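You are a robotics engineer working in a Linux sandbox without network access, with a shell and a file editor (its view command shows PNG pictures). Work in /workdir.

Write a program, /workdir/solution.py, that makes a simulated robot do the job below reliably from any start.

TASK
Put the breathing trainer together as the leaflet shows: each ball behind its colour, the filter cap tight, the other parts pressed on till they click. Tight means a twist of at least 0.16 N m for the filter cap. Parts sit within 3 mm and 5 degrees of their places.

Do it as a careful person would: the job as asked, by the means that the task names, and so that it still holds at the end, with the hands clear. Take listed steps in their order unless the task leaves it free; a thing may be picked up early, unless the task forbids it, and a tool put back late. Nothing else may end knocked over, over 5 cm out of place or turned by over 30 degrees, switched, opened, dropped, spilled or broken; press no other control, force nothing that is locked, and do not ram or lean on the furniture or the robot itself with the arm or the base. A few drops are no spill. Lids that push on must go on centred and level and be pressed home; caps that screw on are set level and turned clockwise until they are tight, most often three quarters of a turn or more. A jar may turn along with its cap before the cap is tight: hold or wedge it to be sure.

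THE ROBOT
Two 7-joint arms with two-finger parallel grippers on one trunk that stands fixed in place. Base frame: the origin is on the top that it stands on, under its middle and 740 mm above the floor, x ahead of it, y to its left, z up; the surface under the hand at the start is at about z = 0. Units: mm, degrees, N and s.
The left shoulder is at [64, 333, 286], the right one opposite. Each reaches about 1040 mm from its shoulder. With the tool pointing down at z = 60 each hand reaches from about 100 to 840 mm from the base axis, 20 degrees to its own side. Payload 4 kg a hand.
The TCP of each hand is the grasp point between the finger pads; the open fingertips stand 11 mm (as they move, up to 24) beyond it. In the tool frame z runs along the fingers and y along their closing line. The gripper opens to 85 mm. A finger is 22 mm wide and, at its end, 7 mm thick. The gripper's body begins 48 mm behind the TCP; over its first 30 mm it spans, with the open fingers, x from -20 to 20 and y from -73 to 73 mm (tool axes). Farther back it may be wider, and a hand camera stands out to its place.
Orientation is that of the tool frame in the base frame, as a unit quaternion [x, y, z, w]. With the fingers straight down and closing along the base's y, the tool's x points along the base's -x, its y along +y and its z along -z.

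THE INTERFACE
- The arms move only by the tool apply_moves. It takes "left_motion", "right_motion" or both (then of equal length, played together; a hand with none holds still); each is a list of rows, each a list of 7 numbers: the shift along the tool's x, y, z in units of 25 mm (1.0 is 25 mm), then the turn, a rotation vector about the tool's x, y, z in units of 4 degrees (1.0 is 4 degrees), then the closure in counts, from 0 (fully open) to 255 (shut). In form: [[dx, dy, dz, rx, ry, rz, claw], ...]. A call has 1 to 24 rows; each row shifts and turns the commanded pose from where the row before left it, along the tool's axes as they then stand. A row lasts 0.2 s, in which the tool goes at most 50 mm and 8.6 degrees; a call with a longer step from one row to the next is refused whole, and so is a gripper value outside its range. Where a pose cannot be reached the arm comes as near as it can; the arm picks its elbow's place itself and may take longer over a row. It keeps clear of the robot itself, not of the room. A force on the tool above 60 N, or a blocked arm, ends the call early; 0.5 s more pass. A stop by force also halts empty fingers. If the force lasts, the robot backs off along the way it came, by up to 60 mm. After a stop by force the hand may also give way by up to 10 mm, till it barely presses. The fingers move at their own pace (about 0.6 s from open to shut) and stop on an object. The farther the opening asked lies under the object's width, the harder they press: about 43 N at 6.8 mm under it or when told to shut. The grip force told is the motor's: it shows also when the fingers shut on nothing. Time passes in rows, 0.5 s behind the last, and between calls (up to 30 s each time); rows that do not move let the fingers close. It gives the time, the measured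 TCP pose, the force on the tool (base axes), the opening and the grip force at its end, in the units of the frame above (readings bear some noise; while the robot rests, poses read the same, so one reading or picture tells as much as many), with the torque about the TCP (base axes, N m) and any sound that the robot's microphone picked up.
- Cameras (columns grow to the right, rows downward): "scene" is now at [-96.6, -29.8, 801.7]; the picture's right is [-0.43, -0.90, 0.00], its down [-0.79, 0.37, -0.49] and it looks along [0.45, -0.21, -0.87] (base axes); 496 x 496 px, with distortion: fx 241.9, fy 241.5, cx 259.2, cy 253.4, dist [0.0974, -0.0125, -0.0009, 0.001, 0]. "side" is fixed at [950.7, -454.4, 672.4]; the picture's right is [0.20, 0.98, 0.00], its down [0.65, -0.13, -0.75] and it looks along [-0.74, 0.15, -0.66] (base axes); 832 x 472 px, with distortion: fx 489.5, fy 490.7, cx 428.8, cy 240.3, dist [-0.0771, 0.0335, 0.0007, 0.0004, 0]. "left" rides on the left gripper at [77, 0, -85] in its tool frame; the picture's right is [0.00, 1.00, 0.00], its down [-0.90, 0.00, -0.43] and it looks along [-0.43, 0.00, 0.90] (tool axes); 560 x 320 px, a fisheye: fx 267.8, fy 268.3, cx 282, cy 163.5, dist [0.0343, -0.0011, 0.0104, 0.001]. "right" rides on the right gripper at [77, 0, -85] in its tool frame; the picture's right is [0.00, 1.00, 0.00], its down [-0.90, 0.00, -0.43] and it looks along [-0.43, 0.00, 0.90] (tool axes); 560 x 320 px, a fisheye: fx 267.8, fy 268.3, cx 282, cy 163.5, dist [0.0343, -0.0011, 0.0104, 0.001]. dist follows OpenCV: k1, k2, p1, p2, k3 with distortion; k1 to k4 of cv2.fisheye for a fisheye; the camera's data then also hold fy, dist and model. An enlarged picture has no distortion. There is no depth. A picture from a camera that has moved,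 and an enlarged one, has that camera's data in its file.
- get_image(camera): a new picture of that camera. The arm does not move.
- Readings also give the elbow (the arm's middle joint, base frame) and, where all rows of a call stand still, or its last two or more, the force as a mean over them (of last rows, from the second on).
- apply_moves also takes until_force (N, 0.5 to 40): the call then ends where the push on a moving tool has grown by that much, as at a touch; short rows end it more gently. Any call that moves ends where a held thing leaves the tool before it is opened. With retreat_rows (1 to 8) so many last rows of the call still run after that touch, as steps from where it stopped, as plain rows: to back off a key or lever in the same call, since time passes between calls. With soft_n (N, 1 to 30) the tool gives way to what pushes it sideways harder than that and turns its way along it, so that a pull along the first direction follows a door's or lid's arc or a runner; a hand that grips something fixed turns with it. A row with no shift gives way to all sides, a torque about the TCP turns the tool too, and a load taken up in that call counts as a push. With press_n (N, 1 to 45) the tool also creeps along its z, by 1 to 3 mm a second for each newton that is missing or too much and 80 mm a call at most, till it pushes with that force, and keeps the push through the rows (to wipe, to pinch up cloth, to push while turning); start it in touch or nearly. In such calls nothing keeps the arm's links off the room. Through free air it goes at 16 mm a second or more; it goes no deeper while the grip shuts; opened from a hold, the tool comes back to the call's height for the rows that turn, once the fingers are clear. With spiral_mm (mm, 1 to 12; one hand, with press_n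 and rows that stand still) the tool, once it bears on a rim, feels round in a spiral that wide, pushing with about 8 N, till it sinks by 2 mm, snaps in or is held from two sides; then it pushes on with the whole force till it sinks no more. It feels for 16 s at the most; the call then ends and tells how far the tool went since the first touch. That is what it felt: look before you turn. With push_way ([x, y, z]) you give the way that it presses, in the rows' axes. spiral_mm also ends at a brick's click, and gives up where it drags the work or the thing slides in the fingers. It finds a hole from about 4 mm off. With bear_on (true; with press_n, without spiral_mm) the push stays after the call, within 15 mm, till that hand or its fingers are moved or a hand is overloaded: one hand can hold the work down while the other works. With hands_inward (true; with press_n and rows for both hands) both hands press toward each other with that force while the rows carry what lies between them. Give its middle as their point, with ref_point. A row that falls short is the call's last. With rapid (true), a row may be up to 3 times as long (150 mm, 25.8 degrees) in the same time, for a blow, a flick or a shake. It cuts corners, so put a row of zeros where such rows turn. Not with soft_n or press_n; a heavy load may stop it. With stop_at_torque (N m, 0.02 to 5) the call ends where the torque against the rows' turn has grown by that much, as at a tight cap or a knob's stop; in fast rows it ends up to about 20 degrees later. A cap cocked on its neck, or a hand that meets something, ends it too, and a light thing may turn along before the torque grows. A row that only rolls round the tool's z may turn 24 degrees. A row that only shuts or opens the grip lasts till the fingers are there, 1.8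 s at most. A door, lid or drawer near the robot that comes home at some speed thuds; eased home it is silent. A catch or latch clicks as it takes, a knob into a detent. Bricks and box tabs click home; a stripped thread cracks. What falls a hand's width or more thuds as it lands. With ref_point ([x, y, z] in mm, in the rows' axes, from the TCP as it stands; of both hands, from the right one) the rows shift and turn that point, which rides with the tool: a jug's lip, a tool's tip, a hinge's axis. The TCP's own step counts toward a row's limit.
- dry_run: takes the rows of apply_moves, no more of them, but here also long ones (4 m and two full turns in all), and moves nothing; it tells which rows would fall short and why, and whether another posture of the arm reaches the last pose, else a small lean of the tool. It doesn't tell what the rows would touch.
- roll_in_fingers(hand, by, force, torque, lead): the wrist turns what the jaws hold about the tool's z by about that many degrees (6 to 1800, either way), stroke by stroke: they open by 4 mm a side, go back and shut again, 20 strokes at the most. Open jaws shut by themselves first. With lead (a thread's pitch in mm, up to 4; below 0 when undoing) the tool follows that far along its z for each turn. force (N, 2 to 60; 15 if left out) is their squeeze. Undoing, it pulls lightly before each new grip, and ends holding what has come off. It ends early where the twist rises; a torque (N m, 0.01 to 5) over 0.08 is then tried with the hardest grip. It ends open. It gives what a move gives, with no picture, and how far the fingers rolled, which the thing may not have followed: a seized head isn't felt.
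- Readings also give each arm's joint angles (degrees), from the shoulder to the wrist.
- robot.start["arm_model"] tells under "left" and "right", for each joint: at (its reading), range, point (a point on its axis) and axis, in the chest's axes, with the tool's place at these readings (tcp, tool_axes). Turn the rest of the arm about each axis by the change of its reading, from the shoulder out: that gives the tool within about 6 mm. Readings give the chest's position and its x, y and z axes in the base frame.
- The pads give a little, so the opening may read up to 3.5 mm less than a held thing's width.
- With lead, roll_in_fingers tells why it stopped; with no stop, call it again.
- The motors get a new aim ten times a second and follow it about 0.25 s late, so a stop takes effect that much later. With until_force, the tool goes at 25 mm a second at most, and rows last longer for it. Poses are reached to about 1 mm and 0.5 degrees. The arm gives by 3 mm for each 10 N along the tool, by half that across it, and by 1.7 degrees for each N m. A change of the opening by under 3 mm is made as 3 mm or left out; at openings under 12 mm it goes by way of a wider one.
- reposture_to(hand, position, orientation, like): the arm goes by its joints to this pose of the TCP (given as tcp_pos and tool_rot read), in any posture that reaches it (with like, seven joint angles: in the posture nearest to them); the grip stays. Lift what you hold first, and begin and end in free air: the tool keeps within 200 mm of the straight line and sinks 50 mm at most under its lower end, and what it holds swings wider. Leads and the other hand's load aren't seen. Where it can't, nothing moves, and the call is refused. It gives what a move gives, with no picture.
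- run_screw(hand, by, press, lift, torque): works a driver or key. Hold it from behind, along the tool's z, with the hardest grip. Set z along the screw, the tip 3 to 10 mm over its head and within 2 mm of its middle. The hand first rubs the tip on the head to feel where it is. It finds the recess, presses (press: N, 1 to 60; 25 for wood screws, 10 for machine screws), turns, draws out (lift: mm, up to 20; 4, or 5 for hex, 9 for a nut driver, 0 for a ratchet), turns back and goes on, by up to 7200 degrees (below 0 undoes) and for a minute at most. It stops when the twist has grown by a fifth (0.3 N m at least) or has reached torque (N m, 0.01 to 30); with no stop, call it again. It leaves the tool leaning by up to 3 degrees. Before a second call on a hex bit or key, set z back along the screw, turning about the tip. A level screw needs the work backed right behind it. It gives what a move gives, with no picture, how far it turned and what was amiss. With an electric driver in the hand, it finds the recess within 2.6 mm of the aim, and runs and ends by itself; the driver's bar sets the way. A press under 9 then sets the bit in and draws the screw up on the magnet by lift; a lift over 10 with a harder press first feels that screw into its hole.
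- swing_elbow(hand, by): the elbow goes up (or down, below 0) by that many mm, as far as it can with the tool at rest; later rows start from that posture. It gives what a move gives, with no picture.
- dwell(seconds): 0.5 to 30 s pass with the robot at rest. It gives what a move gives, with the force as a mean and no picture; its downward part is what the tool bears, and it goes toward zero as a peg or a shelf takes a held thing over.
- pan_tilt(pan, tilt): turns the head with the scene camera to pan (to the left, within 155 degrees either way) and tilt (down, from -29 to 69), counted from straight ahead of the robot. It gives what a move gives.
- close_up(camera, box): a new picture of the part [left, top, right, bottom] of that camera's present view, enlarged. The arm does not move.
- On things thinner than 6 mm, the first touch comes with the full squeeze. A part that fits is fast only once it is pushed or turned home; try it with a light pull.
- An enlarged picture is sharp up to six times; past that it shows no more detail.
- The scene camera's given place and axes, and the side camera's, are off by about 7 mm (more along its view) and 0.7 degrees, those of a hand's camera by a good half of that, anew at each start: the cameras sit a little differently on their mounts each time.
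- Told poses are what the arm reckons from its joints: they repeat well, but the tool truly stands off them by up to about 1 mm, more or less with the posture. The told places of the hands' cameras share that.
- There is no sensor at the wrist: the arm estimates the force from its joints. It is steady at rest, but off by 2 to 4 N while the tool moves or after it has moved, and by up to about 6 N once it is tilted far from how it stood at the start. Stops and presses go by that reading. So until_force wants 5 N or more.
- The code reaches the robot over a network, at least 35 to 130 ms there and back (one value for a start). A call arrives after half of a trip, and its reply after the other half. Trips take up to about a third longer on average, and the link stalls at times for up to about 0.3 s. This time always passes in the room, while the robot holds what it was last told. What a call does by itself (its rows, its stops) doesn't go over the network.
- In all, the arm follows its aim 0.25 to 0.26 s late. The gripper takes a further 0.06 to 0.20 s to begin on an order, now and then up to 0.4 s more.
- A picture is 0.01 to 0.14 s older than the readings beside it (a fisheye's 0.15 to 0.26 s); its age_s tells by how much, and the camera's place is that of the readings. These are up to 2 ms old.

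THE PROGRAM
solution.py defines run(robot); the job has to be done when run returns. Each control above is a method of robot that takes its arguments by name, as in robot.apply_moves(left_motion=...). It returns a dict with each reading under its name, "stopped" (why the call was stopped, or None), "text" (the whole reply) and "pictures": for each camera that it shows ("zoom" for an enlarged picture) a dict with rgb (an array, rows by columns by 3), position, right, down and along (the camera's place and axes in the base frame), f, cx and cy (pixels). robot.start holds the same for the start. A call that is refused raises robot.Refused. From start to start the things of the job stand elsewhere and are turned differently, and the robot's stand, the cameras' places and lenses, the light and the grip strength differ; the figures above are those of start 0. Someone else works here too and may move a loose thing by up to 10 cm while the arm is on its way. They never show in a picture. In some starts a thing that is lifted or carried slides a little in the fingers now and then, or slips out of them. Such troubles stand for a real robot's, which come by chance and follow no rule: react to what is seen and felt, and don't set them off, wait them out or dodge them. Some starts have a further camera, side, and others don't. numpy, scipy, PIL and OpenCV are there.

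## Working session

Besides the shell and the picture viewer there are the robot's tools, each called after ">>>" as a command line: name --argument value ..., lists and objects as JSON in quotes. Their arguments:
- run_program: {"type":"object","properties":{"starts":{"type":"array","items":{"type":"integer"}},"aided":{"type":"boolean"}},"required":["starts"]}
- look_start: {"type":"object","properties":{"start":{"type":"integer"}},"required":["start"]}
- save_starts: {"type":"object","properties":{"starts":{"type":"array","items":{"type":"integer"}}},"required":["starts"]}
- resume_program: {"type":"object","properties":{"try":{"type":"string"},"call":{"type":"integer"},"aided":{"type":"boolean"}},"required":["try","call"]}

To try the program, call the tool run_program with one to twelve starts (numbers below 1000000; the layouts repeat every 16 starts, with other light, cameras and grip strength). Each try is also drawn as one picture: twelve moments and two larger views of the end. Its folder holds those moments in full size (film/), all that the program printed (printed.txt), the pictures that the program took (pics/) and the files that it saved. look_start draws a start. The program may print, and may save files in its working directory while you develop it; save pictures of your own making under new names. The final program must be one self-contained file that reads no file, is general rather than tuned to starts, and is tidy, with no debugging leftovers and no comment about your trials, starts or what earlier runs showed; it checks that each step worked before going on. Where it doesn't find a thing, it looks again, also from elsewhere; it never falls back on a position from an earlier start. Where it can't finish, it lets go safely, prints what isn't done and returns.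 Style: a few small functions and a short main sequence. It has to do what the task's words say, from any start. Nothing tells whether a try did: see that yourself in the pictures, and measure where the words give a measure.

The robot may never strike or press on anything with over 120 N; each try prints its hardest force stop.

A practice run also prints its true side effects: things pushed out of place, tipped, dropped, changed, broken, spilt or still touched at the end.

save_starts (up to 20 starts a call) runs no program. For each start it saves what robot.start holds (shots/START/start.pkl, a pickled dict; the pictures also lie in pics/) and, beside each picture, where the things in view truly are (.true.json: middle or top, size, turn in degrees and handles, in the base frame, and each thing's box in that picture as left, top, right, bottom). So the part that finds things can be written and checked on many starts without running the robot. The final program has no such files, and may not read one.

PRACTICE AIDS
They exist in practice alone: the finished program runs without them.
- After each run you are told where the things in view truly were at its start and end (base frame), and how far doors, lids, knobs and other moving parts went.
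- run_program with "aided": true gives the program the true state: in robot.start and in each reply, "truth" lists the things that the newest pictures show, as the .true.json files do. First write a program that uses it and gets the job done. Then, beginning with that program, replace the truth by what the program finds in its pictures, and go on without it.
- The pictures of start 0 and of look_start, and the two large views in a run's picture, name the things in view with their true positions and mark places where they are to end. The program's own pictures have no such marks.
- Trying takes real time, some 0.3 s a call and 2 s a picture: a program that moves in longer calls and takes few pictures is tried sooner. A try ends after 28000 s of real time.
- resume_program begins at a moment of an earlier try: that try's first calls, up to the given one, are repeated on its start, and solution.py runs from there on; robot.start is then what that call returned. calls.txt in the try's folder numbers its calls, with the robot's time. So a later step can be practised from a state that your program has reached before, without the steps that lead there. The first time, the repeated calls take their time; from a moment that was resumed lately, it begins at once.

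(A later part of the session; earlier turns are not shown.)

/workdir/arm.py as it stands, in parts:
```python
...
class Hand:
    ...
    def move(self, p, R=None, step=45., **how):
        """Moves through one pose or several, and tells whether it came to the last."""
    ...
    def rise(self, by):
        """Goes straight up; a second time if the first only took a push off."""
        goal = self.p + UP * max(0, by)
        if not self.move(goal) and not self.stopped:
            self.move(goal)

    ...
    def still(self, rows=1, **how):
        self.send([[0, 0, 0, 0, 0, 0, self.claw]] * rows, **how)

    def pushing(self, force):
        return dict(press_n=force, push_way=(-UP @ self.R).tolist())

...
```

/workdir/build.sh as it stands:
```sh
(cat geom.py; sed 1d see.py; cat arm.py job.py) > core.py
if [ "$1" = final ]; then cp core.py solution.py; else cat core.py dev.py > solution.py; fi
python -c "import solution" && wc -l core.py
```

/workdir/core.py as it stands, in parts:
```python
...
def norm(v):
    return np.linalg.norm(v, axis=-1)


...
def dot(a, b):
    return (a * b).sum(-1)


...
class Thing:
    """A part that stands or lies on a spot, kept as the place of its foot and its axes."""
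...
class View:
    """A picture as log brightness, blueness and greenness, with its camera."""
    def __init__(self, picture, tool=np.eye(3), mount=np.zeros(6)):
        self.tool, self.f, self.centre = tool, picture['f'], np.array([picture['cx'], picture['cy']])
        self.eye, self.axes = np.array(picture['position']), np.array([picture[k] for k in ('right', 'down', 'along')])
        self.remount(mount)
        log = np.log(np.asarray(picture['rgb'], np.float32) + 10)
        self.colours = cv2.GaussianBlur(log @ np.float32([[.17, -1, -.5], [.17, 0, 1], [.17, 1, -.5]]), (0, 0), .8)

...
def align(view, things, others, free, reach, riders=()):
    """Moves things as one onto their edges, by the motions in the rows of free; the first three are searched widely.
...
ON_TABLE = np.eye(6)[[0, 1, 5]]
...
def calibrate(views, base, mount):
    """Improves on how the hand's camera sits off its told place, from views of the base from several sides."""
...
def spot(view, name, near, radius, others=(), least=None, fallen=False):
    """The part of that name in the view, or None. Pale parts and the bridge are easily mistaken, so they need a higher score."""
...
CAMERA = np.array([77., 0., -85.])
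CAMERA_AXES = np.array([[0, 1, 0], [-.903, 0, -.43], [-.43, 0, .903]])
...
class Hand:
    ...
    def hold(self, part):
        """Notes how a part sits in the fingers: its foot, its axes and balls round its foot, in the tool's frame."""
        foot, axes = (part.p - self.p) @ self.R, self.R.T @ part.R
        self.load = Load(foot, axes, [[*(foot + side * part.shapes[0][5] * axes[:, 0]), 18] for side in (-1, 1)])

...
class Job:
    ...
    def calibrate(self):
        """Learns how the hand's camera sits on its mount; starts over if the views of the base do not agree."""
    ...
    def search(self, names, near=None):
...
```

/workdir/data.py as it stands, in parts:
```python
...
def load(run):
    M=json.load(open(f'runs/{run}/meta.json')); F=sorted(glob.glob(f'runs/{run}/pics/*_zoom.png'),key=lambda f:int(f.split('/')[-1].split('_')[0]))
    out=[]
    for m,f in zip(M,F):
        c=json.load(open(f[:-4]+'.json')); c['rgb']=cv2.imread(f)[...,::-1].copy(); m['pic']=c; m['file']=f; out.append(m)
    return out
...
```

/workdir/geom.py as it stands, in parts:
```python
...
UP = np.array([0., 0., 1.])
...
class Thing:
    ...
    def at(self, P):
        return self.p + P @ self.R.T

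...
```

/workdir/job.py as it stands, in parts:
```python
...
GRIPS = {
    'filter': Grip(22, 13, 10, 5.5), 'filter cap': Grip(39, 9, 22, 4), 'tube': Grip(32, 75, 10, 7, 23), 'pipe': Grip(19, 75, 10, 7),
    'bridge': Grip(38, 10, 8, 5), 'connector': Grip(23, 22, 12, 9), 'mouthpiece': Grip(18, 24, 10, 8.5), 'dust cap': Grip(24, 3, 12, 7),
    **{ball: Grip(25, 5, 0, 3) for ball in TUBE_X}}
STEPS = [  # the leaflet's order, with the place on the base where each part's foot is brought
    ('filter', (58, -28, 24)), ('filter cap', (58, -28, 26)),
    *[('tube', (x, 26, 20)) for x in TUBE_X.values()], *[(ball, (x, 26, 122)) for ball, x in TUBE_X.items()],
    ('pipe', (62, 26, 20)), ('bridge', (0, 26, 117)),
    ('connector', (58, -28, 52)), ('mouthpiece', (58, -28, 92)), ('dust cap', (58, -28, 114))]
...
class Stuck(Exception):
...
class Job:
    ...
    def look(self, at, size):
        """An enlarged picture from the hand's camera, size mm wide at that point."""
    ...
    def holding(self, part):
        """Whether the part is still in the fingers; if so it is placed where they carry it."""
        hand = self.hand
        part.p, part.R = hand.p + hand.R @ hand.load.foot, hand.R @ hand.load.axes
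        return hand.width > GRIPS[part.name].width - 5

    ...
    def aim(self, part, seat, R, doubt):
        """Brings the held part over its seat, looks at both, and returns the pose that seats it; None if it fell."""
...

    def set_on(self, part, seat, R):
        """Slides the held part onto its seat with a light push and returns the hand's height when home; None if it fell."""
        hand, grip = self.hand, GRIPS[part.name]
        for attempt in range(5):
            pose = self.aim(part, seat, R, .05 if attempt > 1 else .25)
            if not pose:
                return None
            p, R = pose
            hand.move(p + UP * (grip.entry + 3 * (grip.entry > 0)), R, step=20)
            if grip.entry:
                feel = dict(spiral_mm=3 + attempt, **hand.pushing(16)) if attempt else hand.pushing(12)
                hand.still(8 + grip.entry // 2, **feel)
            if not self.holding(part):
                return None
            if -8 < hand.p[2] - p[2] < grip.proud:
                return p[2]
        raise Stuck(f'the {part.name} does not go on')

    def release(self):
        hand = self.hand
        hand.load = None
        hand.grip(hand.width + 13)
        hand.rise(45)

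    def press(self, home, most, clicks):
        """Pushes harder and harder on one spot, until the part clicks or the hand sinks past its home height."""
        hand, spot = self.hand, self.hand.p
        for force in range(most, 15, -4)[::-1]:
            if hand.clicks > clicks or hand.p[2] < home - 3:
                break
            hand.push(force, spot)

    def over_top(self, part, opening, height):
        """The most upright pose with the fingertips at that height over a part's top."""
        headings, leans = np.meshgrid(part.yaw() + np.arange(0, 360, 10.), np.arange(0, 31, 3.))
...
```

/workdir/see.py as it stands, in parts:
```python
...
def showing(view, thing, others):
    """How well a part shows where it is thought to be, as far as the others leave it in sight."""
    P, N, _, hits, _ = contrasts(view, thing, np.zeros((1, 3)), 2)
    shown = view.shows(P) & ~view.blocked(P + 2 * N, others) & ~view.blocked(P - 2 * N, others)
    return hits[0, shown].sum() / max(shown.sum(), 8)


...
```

```bash
cd /workdir && cat > mz.py <<'E'
import sys,glob
from PIL import Image
d='runs/'+sys.argv[1]
calls=[int(l.split()[0]) for l in open(d+'/calls.txt') if 'close_up' in l]
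f=sorted(glob.glob(d+'/pics/*zoom.png'))
ims=[Image.open(f[calls.index(int(n))]).convert('RGB') for n in sys.argv[2:]]
ims=[i.resize((int(i.width*520/i.height),520)) for i in ims]
o=Image.new('RGB',(sum(i.width for i in ims),520));x=0
for i in ims: o.paste(i,(x,0));x+=i.width
o.save('/tmp/m.png')
E
python mz.py 032_start100 364 369 374 379 383; sed -n 360,386p runs/032_start100/calls.txt | tr '\n' ';'; sed -n 84,212p runs/032_start100/calls.txt | awk '{printf "%s %s %s; ",$1,$2,substr($4,1,3)}'
```

```text
360 665.8 s apply_moves;361 665.8 s close_up;362 669.2 s apply_moves;363 670.0 s apply_moves;364 670.0 s close_up;365 671.9 s apply_moves;366 675.1 s apply_moves;367 675.9 s apply_moves;368 676.6 s apply_moves;369 676.6 s close_up;370 677.7 s apply_moves;371 680.7 s apply_moves;372 681.4 s apply_moves;373 682.2 s apply_moves;374 682.2 s close_up;375 683.3 s apply_moves;376 685.8 s apply_moves;377 687.3 s apply_moves;378 688.1 s apply_moves;379 688.1 s close_up;380 691.0 s apply_moves;381 692.0 s apply_moves;382 692.7 s apply_moves;383 692.7 s close_up;384 706.3 s apply_moves;385 707.0 s apply_moves;386 707.8 s apply_moves;84 196.9 app; 85 197.9 app; 86 198.6 app; 87 198.7 clo; 88 200.0 app; 89 201.8 app; 90 203.0 app; 91 206.5 app; 92 208.2 app; 93 213.6 app; 94 214.4 app; 95 219.5 app; 96 221.2 app; 97 223.3 rep; 98 227.1 app; 99 227.8 app; 100 228.5 app; 101 228.6 clo; 102 229.9 app; 103 231.8 app; 104 232.9 app; 105 236.4 app; 106 238.1 app; 107 243.5 app; 108 244.2 app; 109 249.4 app; 110 251.0 app; 111 253.0 rep; 112 256.8 app; 113 257.5 app; 114 258.3 app; 115 258.3 clo; 116 259.6 app; 117 261.0 app; 118 262.1 app; 119 268.4 app; 120 269.5 app; 121 274.9 app; 122 275.6 app; 123 276.6 app; 124 277.3 app; 125 277.4 clo; 126 278.7 app; 127 280.7 app; 128 281.9 app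; 129 286.6 app; 130 288.1 app; 131 293.5 app; 132 294.3 app; 133 299.4 app; 134 301.0 app; 135 303.6 rep; 136 307.5 app; 137 308.3 app; 138 309.0 app; 139 309.1 clo; 140 310.4 app; 141 312.2 app; 142 313.4 app; 143 316.8 app; 144 318.8 app; 145 324.2 app; 146 324.9 app; 147 330.1 app; 148 331.6 app; 149 333.7 rep; 150 337.5 app; 151 338.3 app; 152 339.0 app; 153 339.1 clo; 154 340.4 app; 155 342.0 app; 156 343.1 app; 157 346.6 app; 158 348.8 app; 159 354.2 app; 160 354.9 app; 161 360.1 app; 162 361.6 app; 163 363.7 rep; 164 367.8 app; 165 368.6 app; 166 369.3 app; 167 369.4 clo; 168 370.4 app; 169 372.3 app; 170 373.4 app; 171 377.0 app; 172 379.2 app; 173 384.6 app; 174 385.4 app; 175 390.5 app; 176 392.0 app; 177 394.1 rep; 178 398.1 app; 179 398.8 app; 180 399.6 app; 181 399.6 clo; 182 400.7 app; 183 402.6 app; 184 403.7 app; 185 407.2 app; 186 409.2 app; 187 414.6 app; 188 415.3 app; 189 420.4 app; 190 422.0 app; 191 424.0 rep; 192 427.8 app; 193 428.8 app; 194 429.5 app; 195 429.6 clo; 196 430.9 app; 197 432.7 app; 198 433.9 app; 199 437.4 app; 200 439.3 app; 201 444.7 app; 202 445.5 app; 203 450.6 app; 204 452.1 app; 205 454.2 rep; 206 458.0 app; 207 458.9 app; 208 459.7 app; 209 459.7 clo; 210 460.9 app; 211 462.6 app; 212 463.7 app; 
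```

View /tmp/m.png

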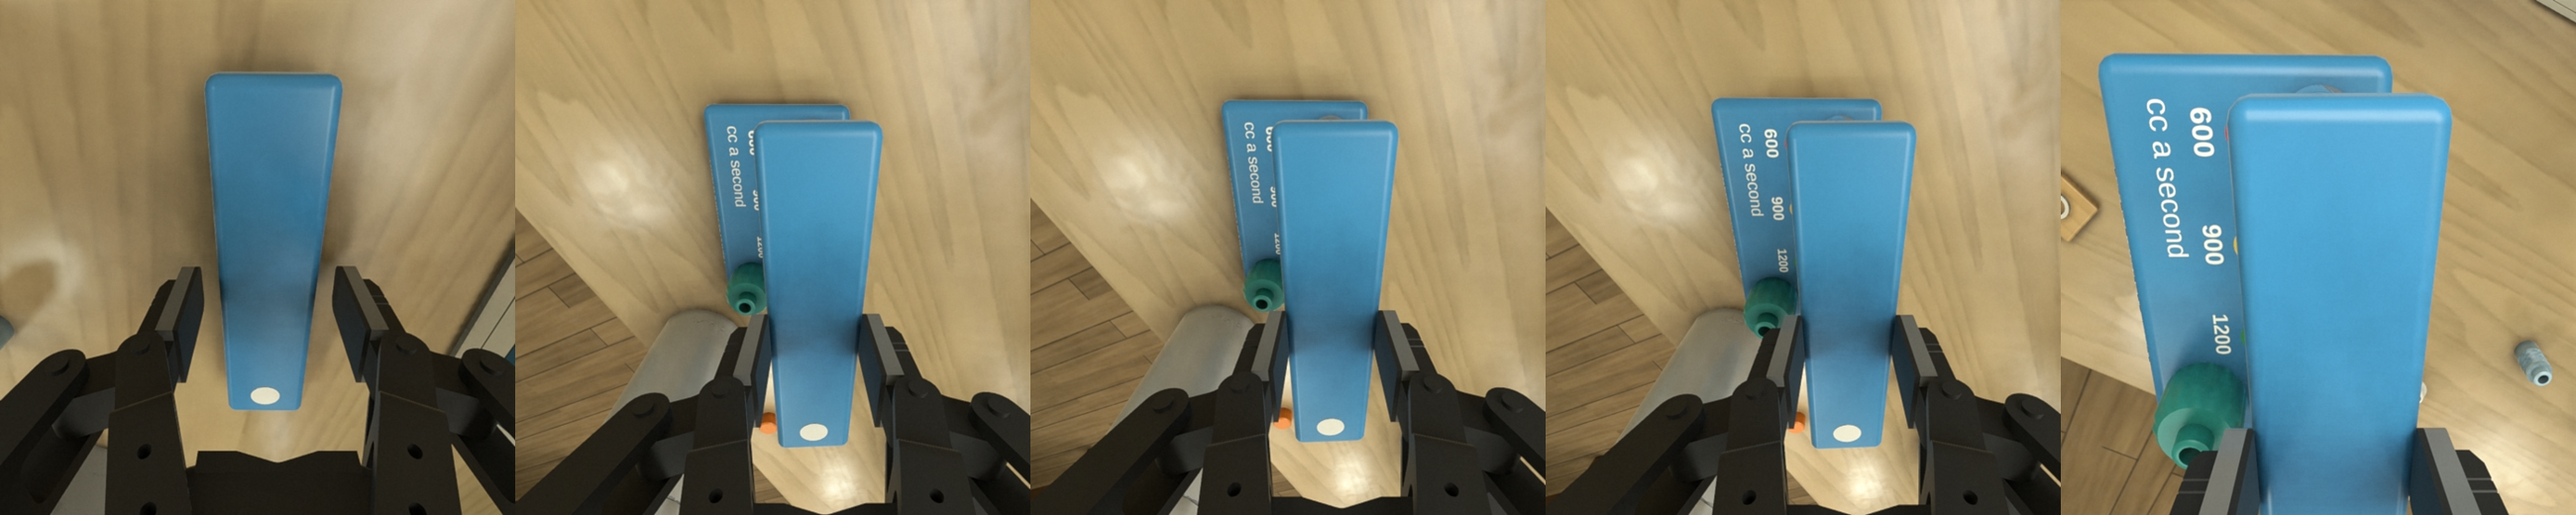

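```bash
cd /workdir && cp solution.py final032.py && cat > solution.py <<'E'
def run(robot):
    print('\n'.join(l for l in robot.start['text'].splitlines() if not l.startswith(('right','chest','head'))))
    r = robot.get_image(camera='scene')
    for t in r.get('truth') or []:
        if t['name'] in ('trainer base','top bridge','clear tube','air pipe'): print(t)
E
```

```text
(no output)
```

>>> resume_program --try "032_start100" --call 376 --aided true

```text
start 100: the program ran to its end; ended at 686 s after 1 calls; force stops 0; side effects: trainer bridge is still touched; picture: runs/033_start100/film.png
truly, at the start (base frame, mm): trainer base middle [230.0, 302.0, 17.0], turned -158.0 degrees; red ball middle [349.0, 496.0, 22.0], turned -65.0 degrees; yellow ball middle [440.0, 538.0, 22.0], turned -65.0 degrees; green ball middle [394.0, 517.0, 22.0], turned -65.0 degrees; air filter middle [125.0, 165.0, 12.0], turned -52.0 degrees; clear tube middle [362.0, 372.0, 53.0], turned -139.0 degrees; clear tube middle [312.0, 428.0, 53.0], turned -125.0 degrees; clear tube middle [550.0, 545.0, 53.0], turned -131.0 degrees; air pipe middle [169.0, 118.0, 53.0], turned -150.0 degrees; top bridge middle [234.0, 81.0, 11.0], turned -125.0 degrees; filter cap middle [46.0, 178.0, 22.0], turned -59.0 degrees; ribbed connector middle [95.0, 128.0, 25.0], turned -105.0 degrees; mouthpiece middle [92.0, 245.0, 17.0], turned -108.0 degrees; dust cap middle [-41.0, 221.0, 8.0], turned -171.0 degrees; leaflet middle [472.0, 63.0, 133.0], turned -128.0 degrees; ball rest middle [394.0, 517.0, 6.0], turned -155.0 degrees
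truly, at the end (base frame, mm): trainer base middle [235.0, 296.0, 17.0], turned -158.0 degrees; red ball middle [299.0, 292.0, 43.0], turned -93.0 degrees; yellow ball middle [261.0, 277.0, 43.0], turned -125.0 degrees; green ball middle [222.0, 262.0, 43.0], turned -101.0 degrees; air filter middle [171.0, 300.0, 35.0], turned 80.0 degrees; clear tube middle [299.0, 293.0, 73.0], turned 149.0 degrees; clear tube middle [259.0, 278.0, 73.0], turned -132.0 degrees; clear tube middle [220.0, 262.0, 73.0], turned 141.0 degrees; air pipe middle [187.0, 249.0, 73.0], turned -97.0 degrees; top bridge middle [245.0, 272.0, 128.0], turned -158.0 degrees; filter cap middle [171.0, 300.0, 43.0], turned -17.0 degrees; ribbed connector middle [95.0, 128.0, 25.0], turned -105.0 degrees; mouthpiece middle [92.0, 245.0, 17.0], turned -108.0 degrees; dust cap middle [-41.0, 221.0, 8.0], turned -171.0 degrees; leaflet middle [472.0, 63.0, 133.0], turned -128.0 degrees; ball rest middle [395.0, 516.0, 6.0], turned -155.0 degrees
t: 685.8
left_tcp_pos: [246.2, 273.3, 157.8]
left_tool_rot: [0.98, 0.193, -0.046, 0.025]
left_ft_force: [-1.1, 2.7, 1.3]
left_mean force: [-0.92, 2.33, 8.67]
left_ft_torque: [-0.27, -0.12, 0.11]
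left_width: 37.8
left_grasp_force: 52.1
left_joint angles: [13.9, 1.5, 4.7, 138.5, -6.7, 44.2, -26.6]
left_elbow: [72.9, 332.1, 706.0]
left joints allow a turn about the tool's z of: [200.0, -140.0]
the left tool went since the first touch: [-0.7, 0.2, -3.6]
heard: snap
stopped in row 10 (left hand): it sank and bears again, or is held from two sides; the commanded pose is now the measured one
{'name': 'trainer base', 'centre': [235.0, 296.0, 17.0], 'size': [166.0, 106.0, 34.0], 'yaw': -158.0, 'tilt': 0, 'foot_top_z': [0.0, 35.0]}
{'name': 'clear tube', 'centre': [299.0, 293.0, 73.0], 'size': [32.0, 32.0, 105.0], 'yaw': 149.0, 'tilt': 0, 'foot_top_z': [20.0, 125.0]}
{'name': 'clear tube', 'centre': [259.0, 278.0, 73.0], 'size': [32.0, 32.0, 105.0], 'yaw': -132.0, 'tilt': 0, 'foot_top_z': [20.0, 125.0]}
{'name': 'clear tube', 'centre': [220.0, 262.0, 73.0], 'size': [32.0, 32.0, 105.0], 'yaw': 141.0, 'tilt': 0, 'foot_top_z': [20.0, 125.0]}
{'name': 'air pipe', 'centre': [187.0, 249.0, 73.0], 'size': [19.0, 19.0, 105.0], 'yaw': -97.0, 'tilt': 0, 'foot_top_z': [20.0, 125.0]}
{'name': 'top bridge', 'centre': [245.0, 272.0, 128.0], 'size': [156.0, 38.0, 22.0], 'yaw': -158.0, 'tilt': 0, 'foot_top_z': [117.0, 140.0]}
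```

>>> resume_program --try "032_start100" --call 371 --aided true

```text
start 100: the program ran to its end; ended at 681 s after 1 calls; force stops 0; side effects: trainer bridge is still touched; picture: runs/034_start100/film.png
truly, at the start (base frame, mm): trainer base middle [230.0, 302.0, 17.0], turned -158.0 degrees; red ball middle [349.0, 496.0, 22.0], turned -65.0 degrees; yellow ball middle [440.0, 538.0, 22.0], turned -65.0 degrees; green ball middle [394.0, 517.0, 22.0], turned -65.0 degrees; air filter middle [125.0, 165.0, 12.0], turned -52.0 degrees; clear tube middle [362.0, 372.0, 53.0], turned -139.0 degrees; clear tube middle [312.0, 428.0, 53.0], turned -125.0 degrees; clear tube middle [550.0, 545.0, 53.0], turned -131.0 degrees; air pipe middle [169.0, 118.0, 53.0], turned -150.0 degrees; top bridge middle [234.0, 81.0, 11.0], turned -125.0 degrees; filter cap middle [46.0, 178.0, 22.0], turned -59.0 degrees; ribbed connector middle [95.0, 128.0, 25.0], turned -105.0 degrees; mouthpiece middle [92.0, 245.0, 17.0], turned -108.0 degrees; dust cap middle [-41.0, 221.0, 8.0], turned -171.0 degrees; leaflet middle [472.0, 63.0, 133.0], turned -128.0 degrees; ball rest middle [394.0, 517.0, 6.0], turned -155.0 degrees
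truly, at the end (base frame, mm): trainer base middle [235.0, 297.0, 17.0], turned -159.0 degrees; red ball middle [298.0, 293.0, 43.0], turned -93.0 degrees; yellow ball middle [261.0, 278.0, 43.0], turned -126.0 degrees; green ball middle [221.0, 263.0, 43.0], turned -103.0 degrees; air filter middle [171.0, 301.0, 35.0], turned 80.0 degrees; clear tube middle [298.0, 294.0, 73.0], turned 149.0 degrees; clear tube middle [259.0, 278.0, 73.0], turned -132.0 degrees; clear tube middle [220.0, 263.0, 73.0], turned 141.0 degrees; air pipe middle [187.0, 250.0, 73.0], turned -97.0 degrees; top bridge middle [245.0, 272.0, 129.0], turned -158.0 degrees; filter cap middle [171.0, 301.0, 42.0], turned -17.0 degrees; ribbed connector middle [95.0, 128.0, 25.0], turned -105.0 degrees; mouthpiece middle [92.0, 245.0, 17.0], turned -108.0 degrees; dust cap middle [-41.0, 221.0, 8.0], turned -171.0 degrees; leaflet middle [472.0, 63.0, 133.0], turned -128.0 degrees; ball rest middle [395.0, 516.0, 6.0], turned -155.0 degrees
t: 680.7
left_tcp_pos: [246.5, 273.1, 158.3]
left_tool_rot: [0.98, 0.192, -0.044, 0.013]
left_ft_force: [-1.0, 2.9, 10.9]
left_mean force: [-0.47, 2.27, 10.03]
left_ft_torque: [-0.47, 0.24, 0.05]
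left_width: 37.8
left_grasp_force: 52.2
left_joint angles: [15.3, 1.6, 4.0, 138.1, -4.8, 44.4, -29.9]
left_elbow: [72.9, 332.1, 706.0]
left joints allow a turn about the tool's z of: [200.0, -140.0]
{'name': 'trainer base', 'centre': [235.0, 297.0, 17.0], 'size': [166.0, 106.0, 34.0], 'yaw': -159.0, 'tilt': 0, 'foot_top_z': [0.0, 34.0]}
{'name': 'clear tube', 'centre': [298.0, 294.0, 73.0], 'size': [32.0, 32.0, 105.0], 'yaw': 149.0, 'tilt': 0, 'foot_top_z': [20.0, 125.0]}
{'name': 'clear tube', 'centre': [259.0, 278.0, 73.0], 'size': [32.0, 32.0, 105.0], 'yaw': -132.0, 'tilt': 0, 'foot_top_z': [20.0, 125.0]}
{'name': 'clear tube', 'centre': [220.0, 263.0, 73.0], 'size': [32.0, 32.0, 105.0], 'yaw': 141.0, 'tilt': 0, 'foot_top_z': [20.0, 125.0]}
{'name': 'air pipe', 'centre': [187.0, 250.0, 73.0], 'size': [19.0, 19.0, 105.0], 'yaw': -97.0, 'tilt': 0, 'foot_top_z': [20.0, 125.0]}
{'name': 'top bridge', 'centre': [245.0, 272.0, 129.0], 'size': [156.0, 38.0, 22.0], 'yaw': -158.0, 'tilt': 2, 'foot_top_z': [117.0, 141.0]}
```

```bash
cd /workdir && cp final032.py solution.py && cat > replay.py <<'E'
import json,glob
from core import *
from PIL import Image
class Run:
    def __init__(s,name):
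        s.d='runs/'+name
        s.calls=[int(l.split()[0]) for l in open(s.d+'/calls.txt') if 'close_up' in l]
        s.f=sorted(glob.glob(s.d+'/pics/*zoom.png'))
    def view(s,n,mount):
        f=s.f[s.calls.index(n)]
        pic=json.load(open(f[:-3]+'json')); pic['rgb']=np.array(Image.open(f).convert('RGB'))
        A=np.array([pic[k] for k in ('right','down','along')])
        R=Rot.from_matrix(A.T@CAMERA_AXES).as_matrix(); p=np.array(pic['position'])-R@CAMERA
        v=View(pic,R,mount); v.rgb=pic['rgb']
        return v,p,R
    def mount(s,near):
        m=np.zeros(6); views=[]
        for n in s.calls[1:6]:
            v=s.view(n,m)[0]; seen=spot(v,'base',near,40,least=.25); views.append(v); m,mis=calibrate(views,seen,m); near=seen.p
        return m
E
python - <<'E'
from replay import *
np.set_printoptions(precision=1,suppress=True)
r=Run('032_start100'); m=r.mount(np.array([230.,302,0])); print(m)
h=Hand.__new__(Hand); h.load=None
v,h.p,h.R=r.view(364,m); h.width=54
b=Thing('bridge',np.array([234.,81,0]),-125.)
print(h.p,align(v,[b],[h],ON_TABLE*5,8),b.p)
b.p=b.p-h.R[:,1]*dot(b.p-h.p,h.R[:,1]); h.hold(b); print(h.load.foot)
for n in (369,374,379):
    v,h.p,h.R=r.view(n,m); h.width=38
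    b.p,b.R=h.p+h.R@h.load.foot,h.R@h.load.axes; p0=b.p
    slid=copy(b); free=np.vstack([np.eye(6)[:3]*3,np.r_[0,0,0,h.R[:,1]*2]])
    print(n,h.p,align(v,[slid],[h],free,8),slid.p-p0,np.degrees(slid.R[:,2]),align(v,[b],[h],free/5,2),b.p-p0)
E
python - <<'E'
import glob,re,numpy as np
rows=[]
for f in sorted(glob.glob('runs/0[123]*/log.txt')):
    L=[l for l in open(f) if 'inhand' in l]
    for a,b in zip(L,L[1:]):
        if 'inhand8' in a and 'inhand2' in b and 'err' in a and 'err' in b:
            g=lambda l:(float(re.search(r' q([\d.]+)',l)[1]),np.array(re.search(r'err\[(.*?)\]',l)[1].split(),float))
            (q8,e8),(q2,e2)=g(a),g(b)
            n8,n2=np.linalg.norm(e8),np.linalg.norm(e2)
            if n2>3 or n8>3.5: print(f[5:16],re.search(r'inhand8 (.*) q',a)[1],'dq %.2f'%(q8-q2),q8,e8,e2)
            rows.append(1)
print(len(rows))
E
```

```text
[-0.8 -2.7  0.5  0.3 -0.   0. ]
[234.7  81.2  33.2] 0.8468831505833503 [234.2  80.    0. ]
[ 1.7  0.  33.2]
369 [243.6 273.8 188.5] 0.6144365802704819 [ 0.1 -0.5 -8.3] [-0.2 -0.  57.3] 0.3655909508806605 [-0.2  1.1 -0.5]
374 [244.1 272.  185. ] 0.5997672055553099 [ 0.1 -0.4 -8.2] [ 0.3 -0.4 57.3] 0.36417774992785834 [-0.2  1.1 -0.7]
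379 [245.8 272.  189.3] 0.6365906120097675 [ 0.1 -0.7 -8.8] [ 0.4  0.4 57.3] 0.4316704628983101 [-0.3  1.3 -0.1]
017_start21 pipe dq 0.12 0.63 [ 2.3 -1.8  4.3] [ 0.4 -0.3 -0. ]
017_start21 bridge dq 0.09 0.41 [ 0.4  0.4 -1.8] [-0.  -0.3  3. ]
019_start31 bridge dq 0.17 0.49 [ 0.8  0.3 -6.5] [ 0.1 -0.5 -0.1]
019_start31 bridge dq 0.13 0.45 [ 0.1 -0.2 -6.4] [-0.7 -1.4 -0.5]
019_start31 bridge dq 0.12 0.37 [ 0.4 -0.5 -4.3] [ 0.1 -0.5 -1.1]
019_start31 bridge dq 0.02 0.4 [ 0.8 -0.2 -6. ] [ 0.8 -0.  -4.4]
019_start31 connector dq 0.04 0.37 [  2.7   3.5 -23. ] [  1.8   1.7 -23.7]
019_start31 connector dq 0.02 0.4 [  4.3   6.7 -20.8] [  0.9   1.7 -24.3]
019_start31 connector dq -0.01 0.4 [  0.7   1.7 -24.6] [  0.7   1.9 -24.3]
019_start31 connector dq 0.02 0.39 [  4.8   6.5 -20.5] [  1.4   1.8 -24. ]
019_start31 connector dq -0.07 0.27 [  5.    1.7 -23.6] [  1.8   2.1 -23.4]
019_start31 connector dq 0.07 0.42 [  4.6   6.8 -20.2] [  2.1   2.4 -23.9]
019_start31 connector dq 0.01 0.37 [  2.2   3.2 -23.7] [  1.8   2.3 -24.5]
019_start36 filter dq 0.04 0.55 [-4.7  0.2 -1.5] [-0.4  0.4 -0.2]
020_start40 red ball dq 0.25 0.88 [-1.3  1.  -0.3] [-3.   0.4 -1.7]
020_start41 red ball dq 0.38 0.85 [-1.4  0.1 -0.9] [-3.9 -0.4 -3.3]
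020_start42 yellow ball dq 0.05 0.78 [-2.8  1.7 -2. ] [-2.2  1.3 -1.3]
020_start44 yellow ball dq 0.14 0.85 [-1.7  3.5 -0.5] [-0.7  1.8  0.3]
020_start46 pipe dq 0.12 0.65 [ 1.3 -1.   3.2] [0.4 0.5 0.3]
020_start46 bridge dq 0.46 0.81 [-0.6  0.6 -0.8] [-0.7 -0.7  5.6]
020_start52 connector dq 0.01 0.52 [-2.2  4.6  0.1] [-0.3  1.5  0.9]
028_start42 mouthpiece dq 0.12 0.53 [-1.8 -0.9 -0.6] [-2.9 -1.3 -1.1]
030_start53 filter cap dq 0.29 0.56 [-1.7 -0.3 -0.6] [ 0.6 -0.6 -6.8]
030_start53 red ball dq 0.15 0.88 [-2.7 -1.2 -1.4] [-4.  -1.1 -2.5]
030_start53 green ball dq 0.18 0.84 [-1.4 -1.4 -0.1] [-2.9 -1.9 -1.5]
030_start74 yellow ball dq 0.04 0.79 [-2.9  0.8 -2.6] [-2.3  0.6 -2. ]
030_start74 pipe dq 0.15 0.56 [ 1.4 -2.8  3.8] [ 0.2  0.  -1.6]
031_start56 yellow ball dq 0.02 0.89 [-2.4 -0.  -1.4] [-2.7 -0.2 -1.6]
031_start56 green ball dq 0.33 0.84 [-2.3 -0.4 -0.6] [-3.7 -1.8 -2.5]
031_start57 yellow ball dq 0.00 0.81 [-2.7 -1.  -1.9] [-2.5 -0.9 -1.6]
031_start64 dust cap dq 0.24 0.79 [-0.2 -0.6 -1. ] [-1.2 -1.2 -3.4]
031_start66 yellow ball dq 0.23 0.87 [-2.  -0.4 -1.3] [-2.9 -0.5 -2.4]
031_start67 pipe dq 0.08 0.62 [ 2.3 -0.8  2.6] [ 0.7 -0.5  0.3]
031_start69 red ball dq 0.01 0.9 [-2.9 -0.1 -1.4] [-2.8 -0.1 -1.3]
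031_start69 yellow ball dq 0.33 0.88 [-2.9  0.4 -1.9] [-3.4  0.4 -2.9]
031_start69 pipe dq 0.06 0.51 [ 1.8 -0.7  3.3] [-0.3  0.3  0.1]
670
```

```bash
cd /workdir && python - <<'E'
j=open('job.py').read()
old=j[j.index("    def set_on(self"):j.index("    def release(self)")]
new='''    def set_on(self, part, seat, R):
        """Slides the held part onto its seat with a light push and returns the hand's height when home; None if it fell."""
        hand, grip, clicks = self.hand, GRIPS[part.name], self.hand.clicks
        for attempt, doubt in enumerate((.19, .13, .05, .05, .05)):
            pose = self.aim(part, seat, R, doubt)
            if not pose:
                return None
            p, R = pose
            hand.move(p + UP * (grip.entry + 3 * (grip.entry > 0)), R, step=20)
            if grip.entry:
                feel = dict(spiral_mm=3 + attempt, **hand.pushing(16)) if attempt else hand.pushing(12)
                hand.still(8 + grip.entry // 2, **feel)
            if hand.clicks > clicks:
                return p[2]
            if not self.holding(part):
                return None
            if -8 < hand.p[2] - p[2] < grip.proud or not self.lift_off(part):
                return p[2]
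        raise Stuck(f'the {part.name} does not go on')

    def lift_off(self, part):
        """Lifts the held part from its seat and tells whether it came off; if the base comes up too, sets both down again."""
        hand, down, base, in_front = self.hand, self.hand.p, copy(self.base), [*self.built, self.hand, part]
        hand.rise(40)
        view = self.look(base.p + UP * 20, 320)
        if not self.holding(part):
            return True
        align(view, [base], in_front, ON_TABLE * 5, 8)
        if showing(view, base, in_front) > .4:
            return True
        hand.move(down, until_force=10)
        return False

'''
open('job.py','w').write(j.replace(old,new))
E
sh build.sh
python - <<'E'
from replay import *
np.set_printoptions(precision=1,suppress=True)
r=Run('032_start100'); m=r.mount(np.array([230.,302,0]))
h=Hand.__new__(Hand); h.load=None
v,h.p,h.R=r.view(364,m); h.width=54
b=Thing('bridge',np.array([234.,80,-8]),-125.); h.hold(b)
for n in (369,374,379):
    v,h.p,h.R=r.view(n,m); h.width=38
    b.p,b.R=h.p+h.R@h.load.foot,h.R@h.load.axes
    base=Thing('base',np.array([235.,297,0]),-158.5)
    built=[Thing(k,base.at(np.array(s,float)),-158.5) for k,s in STEPS[:9] if 'ball' not in k]
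    F=[*built,h,b]
    print(n,align(v,[base],F,ON_TABLE*5,8),base.p,showing(v,base,F))
E
```

```text
1065 core.py
369 0.9800515584827081 [233.5 297.6   0. ] 0.9108496304725547
374 0.8747196060814951 [234.6 297.2   0. ] 0.9259362002806037
379 0.6452031284889965 [238.2 296.1   0. ] 0.2191053329054423
```

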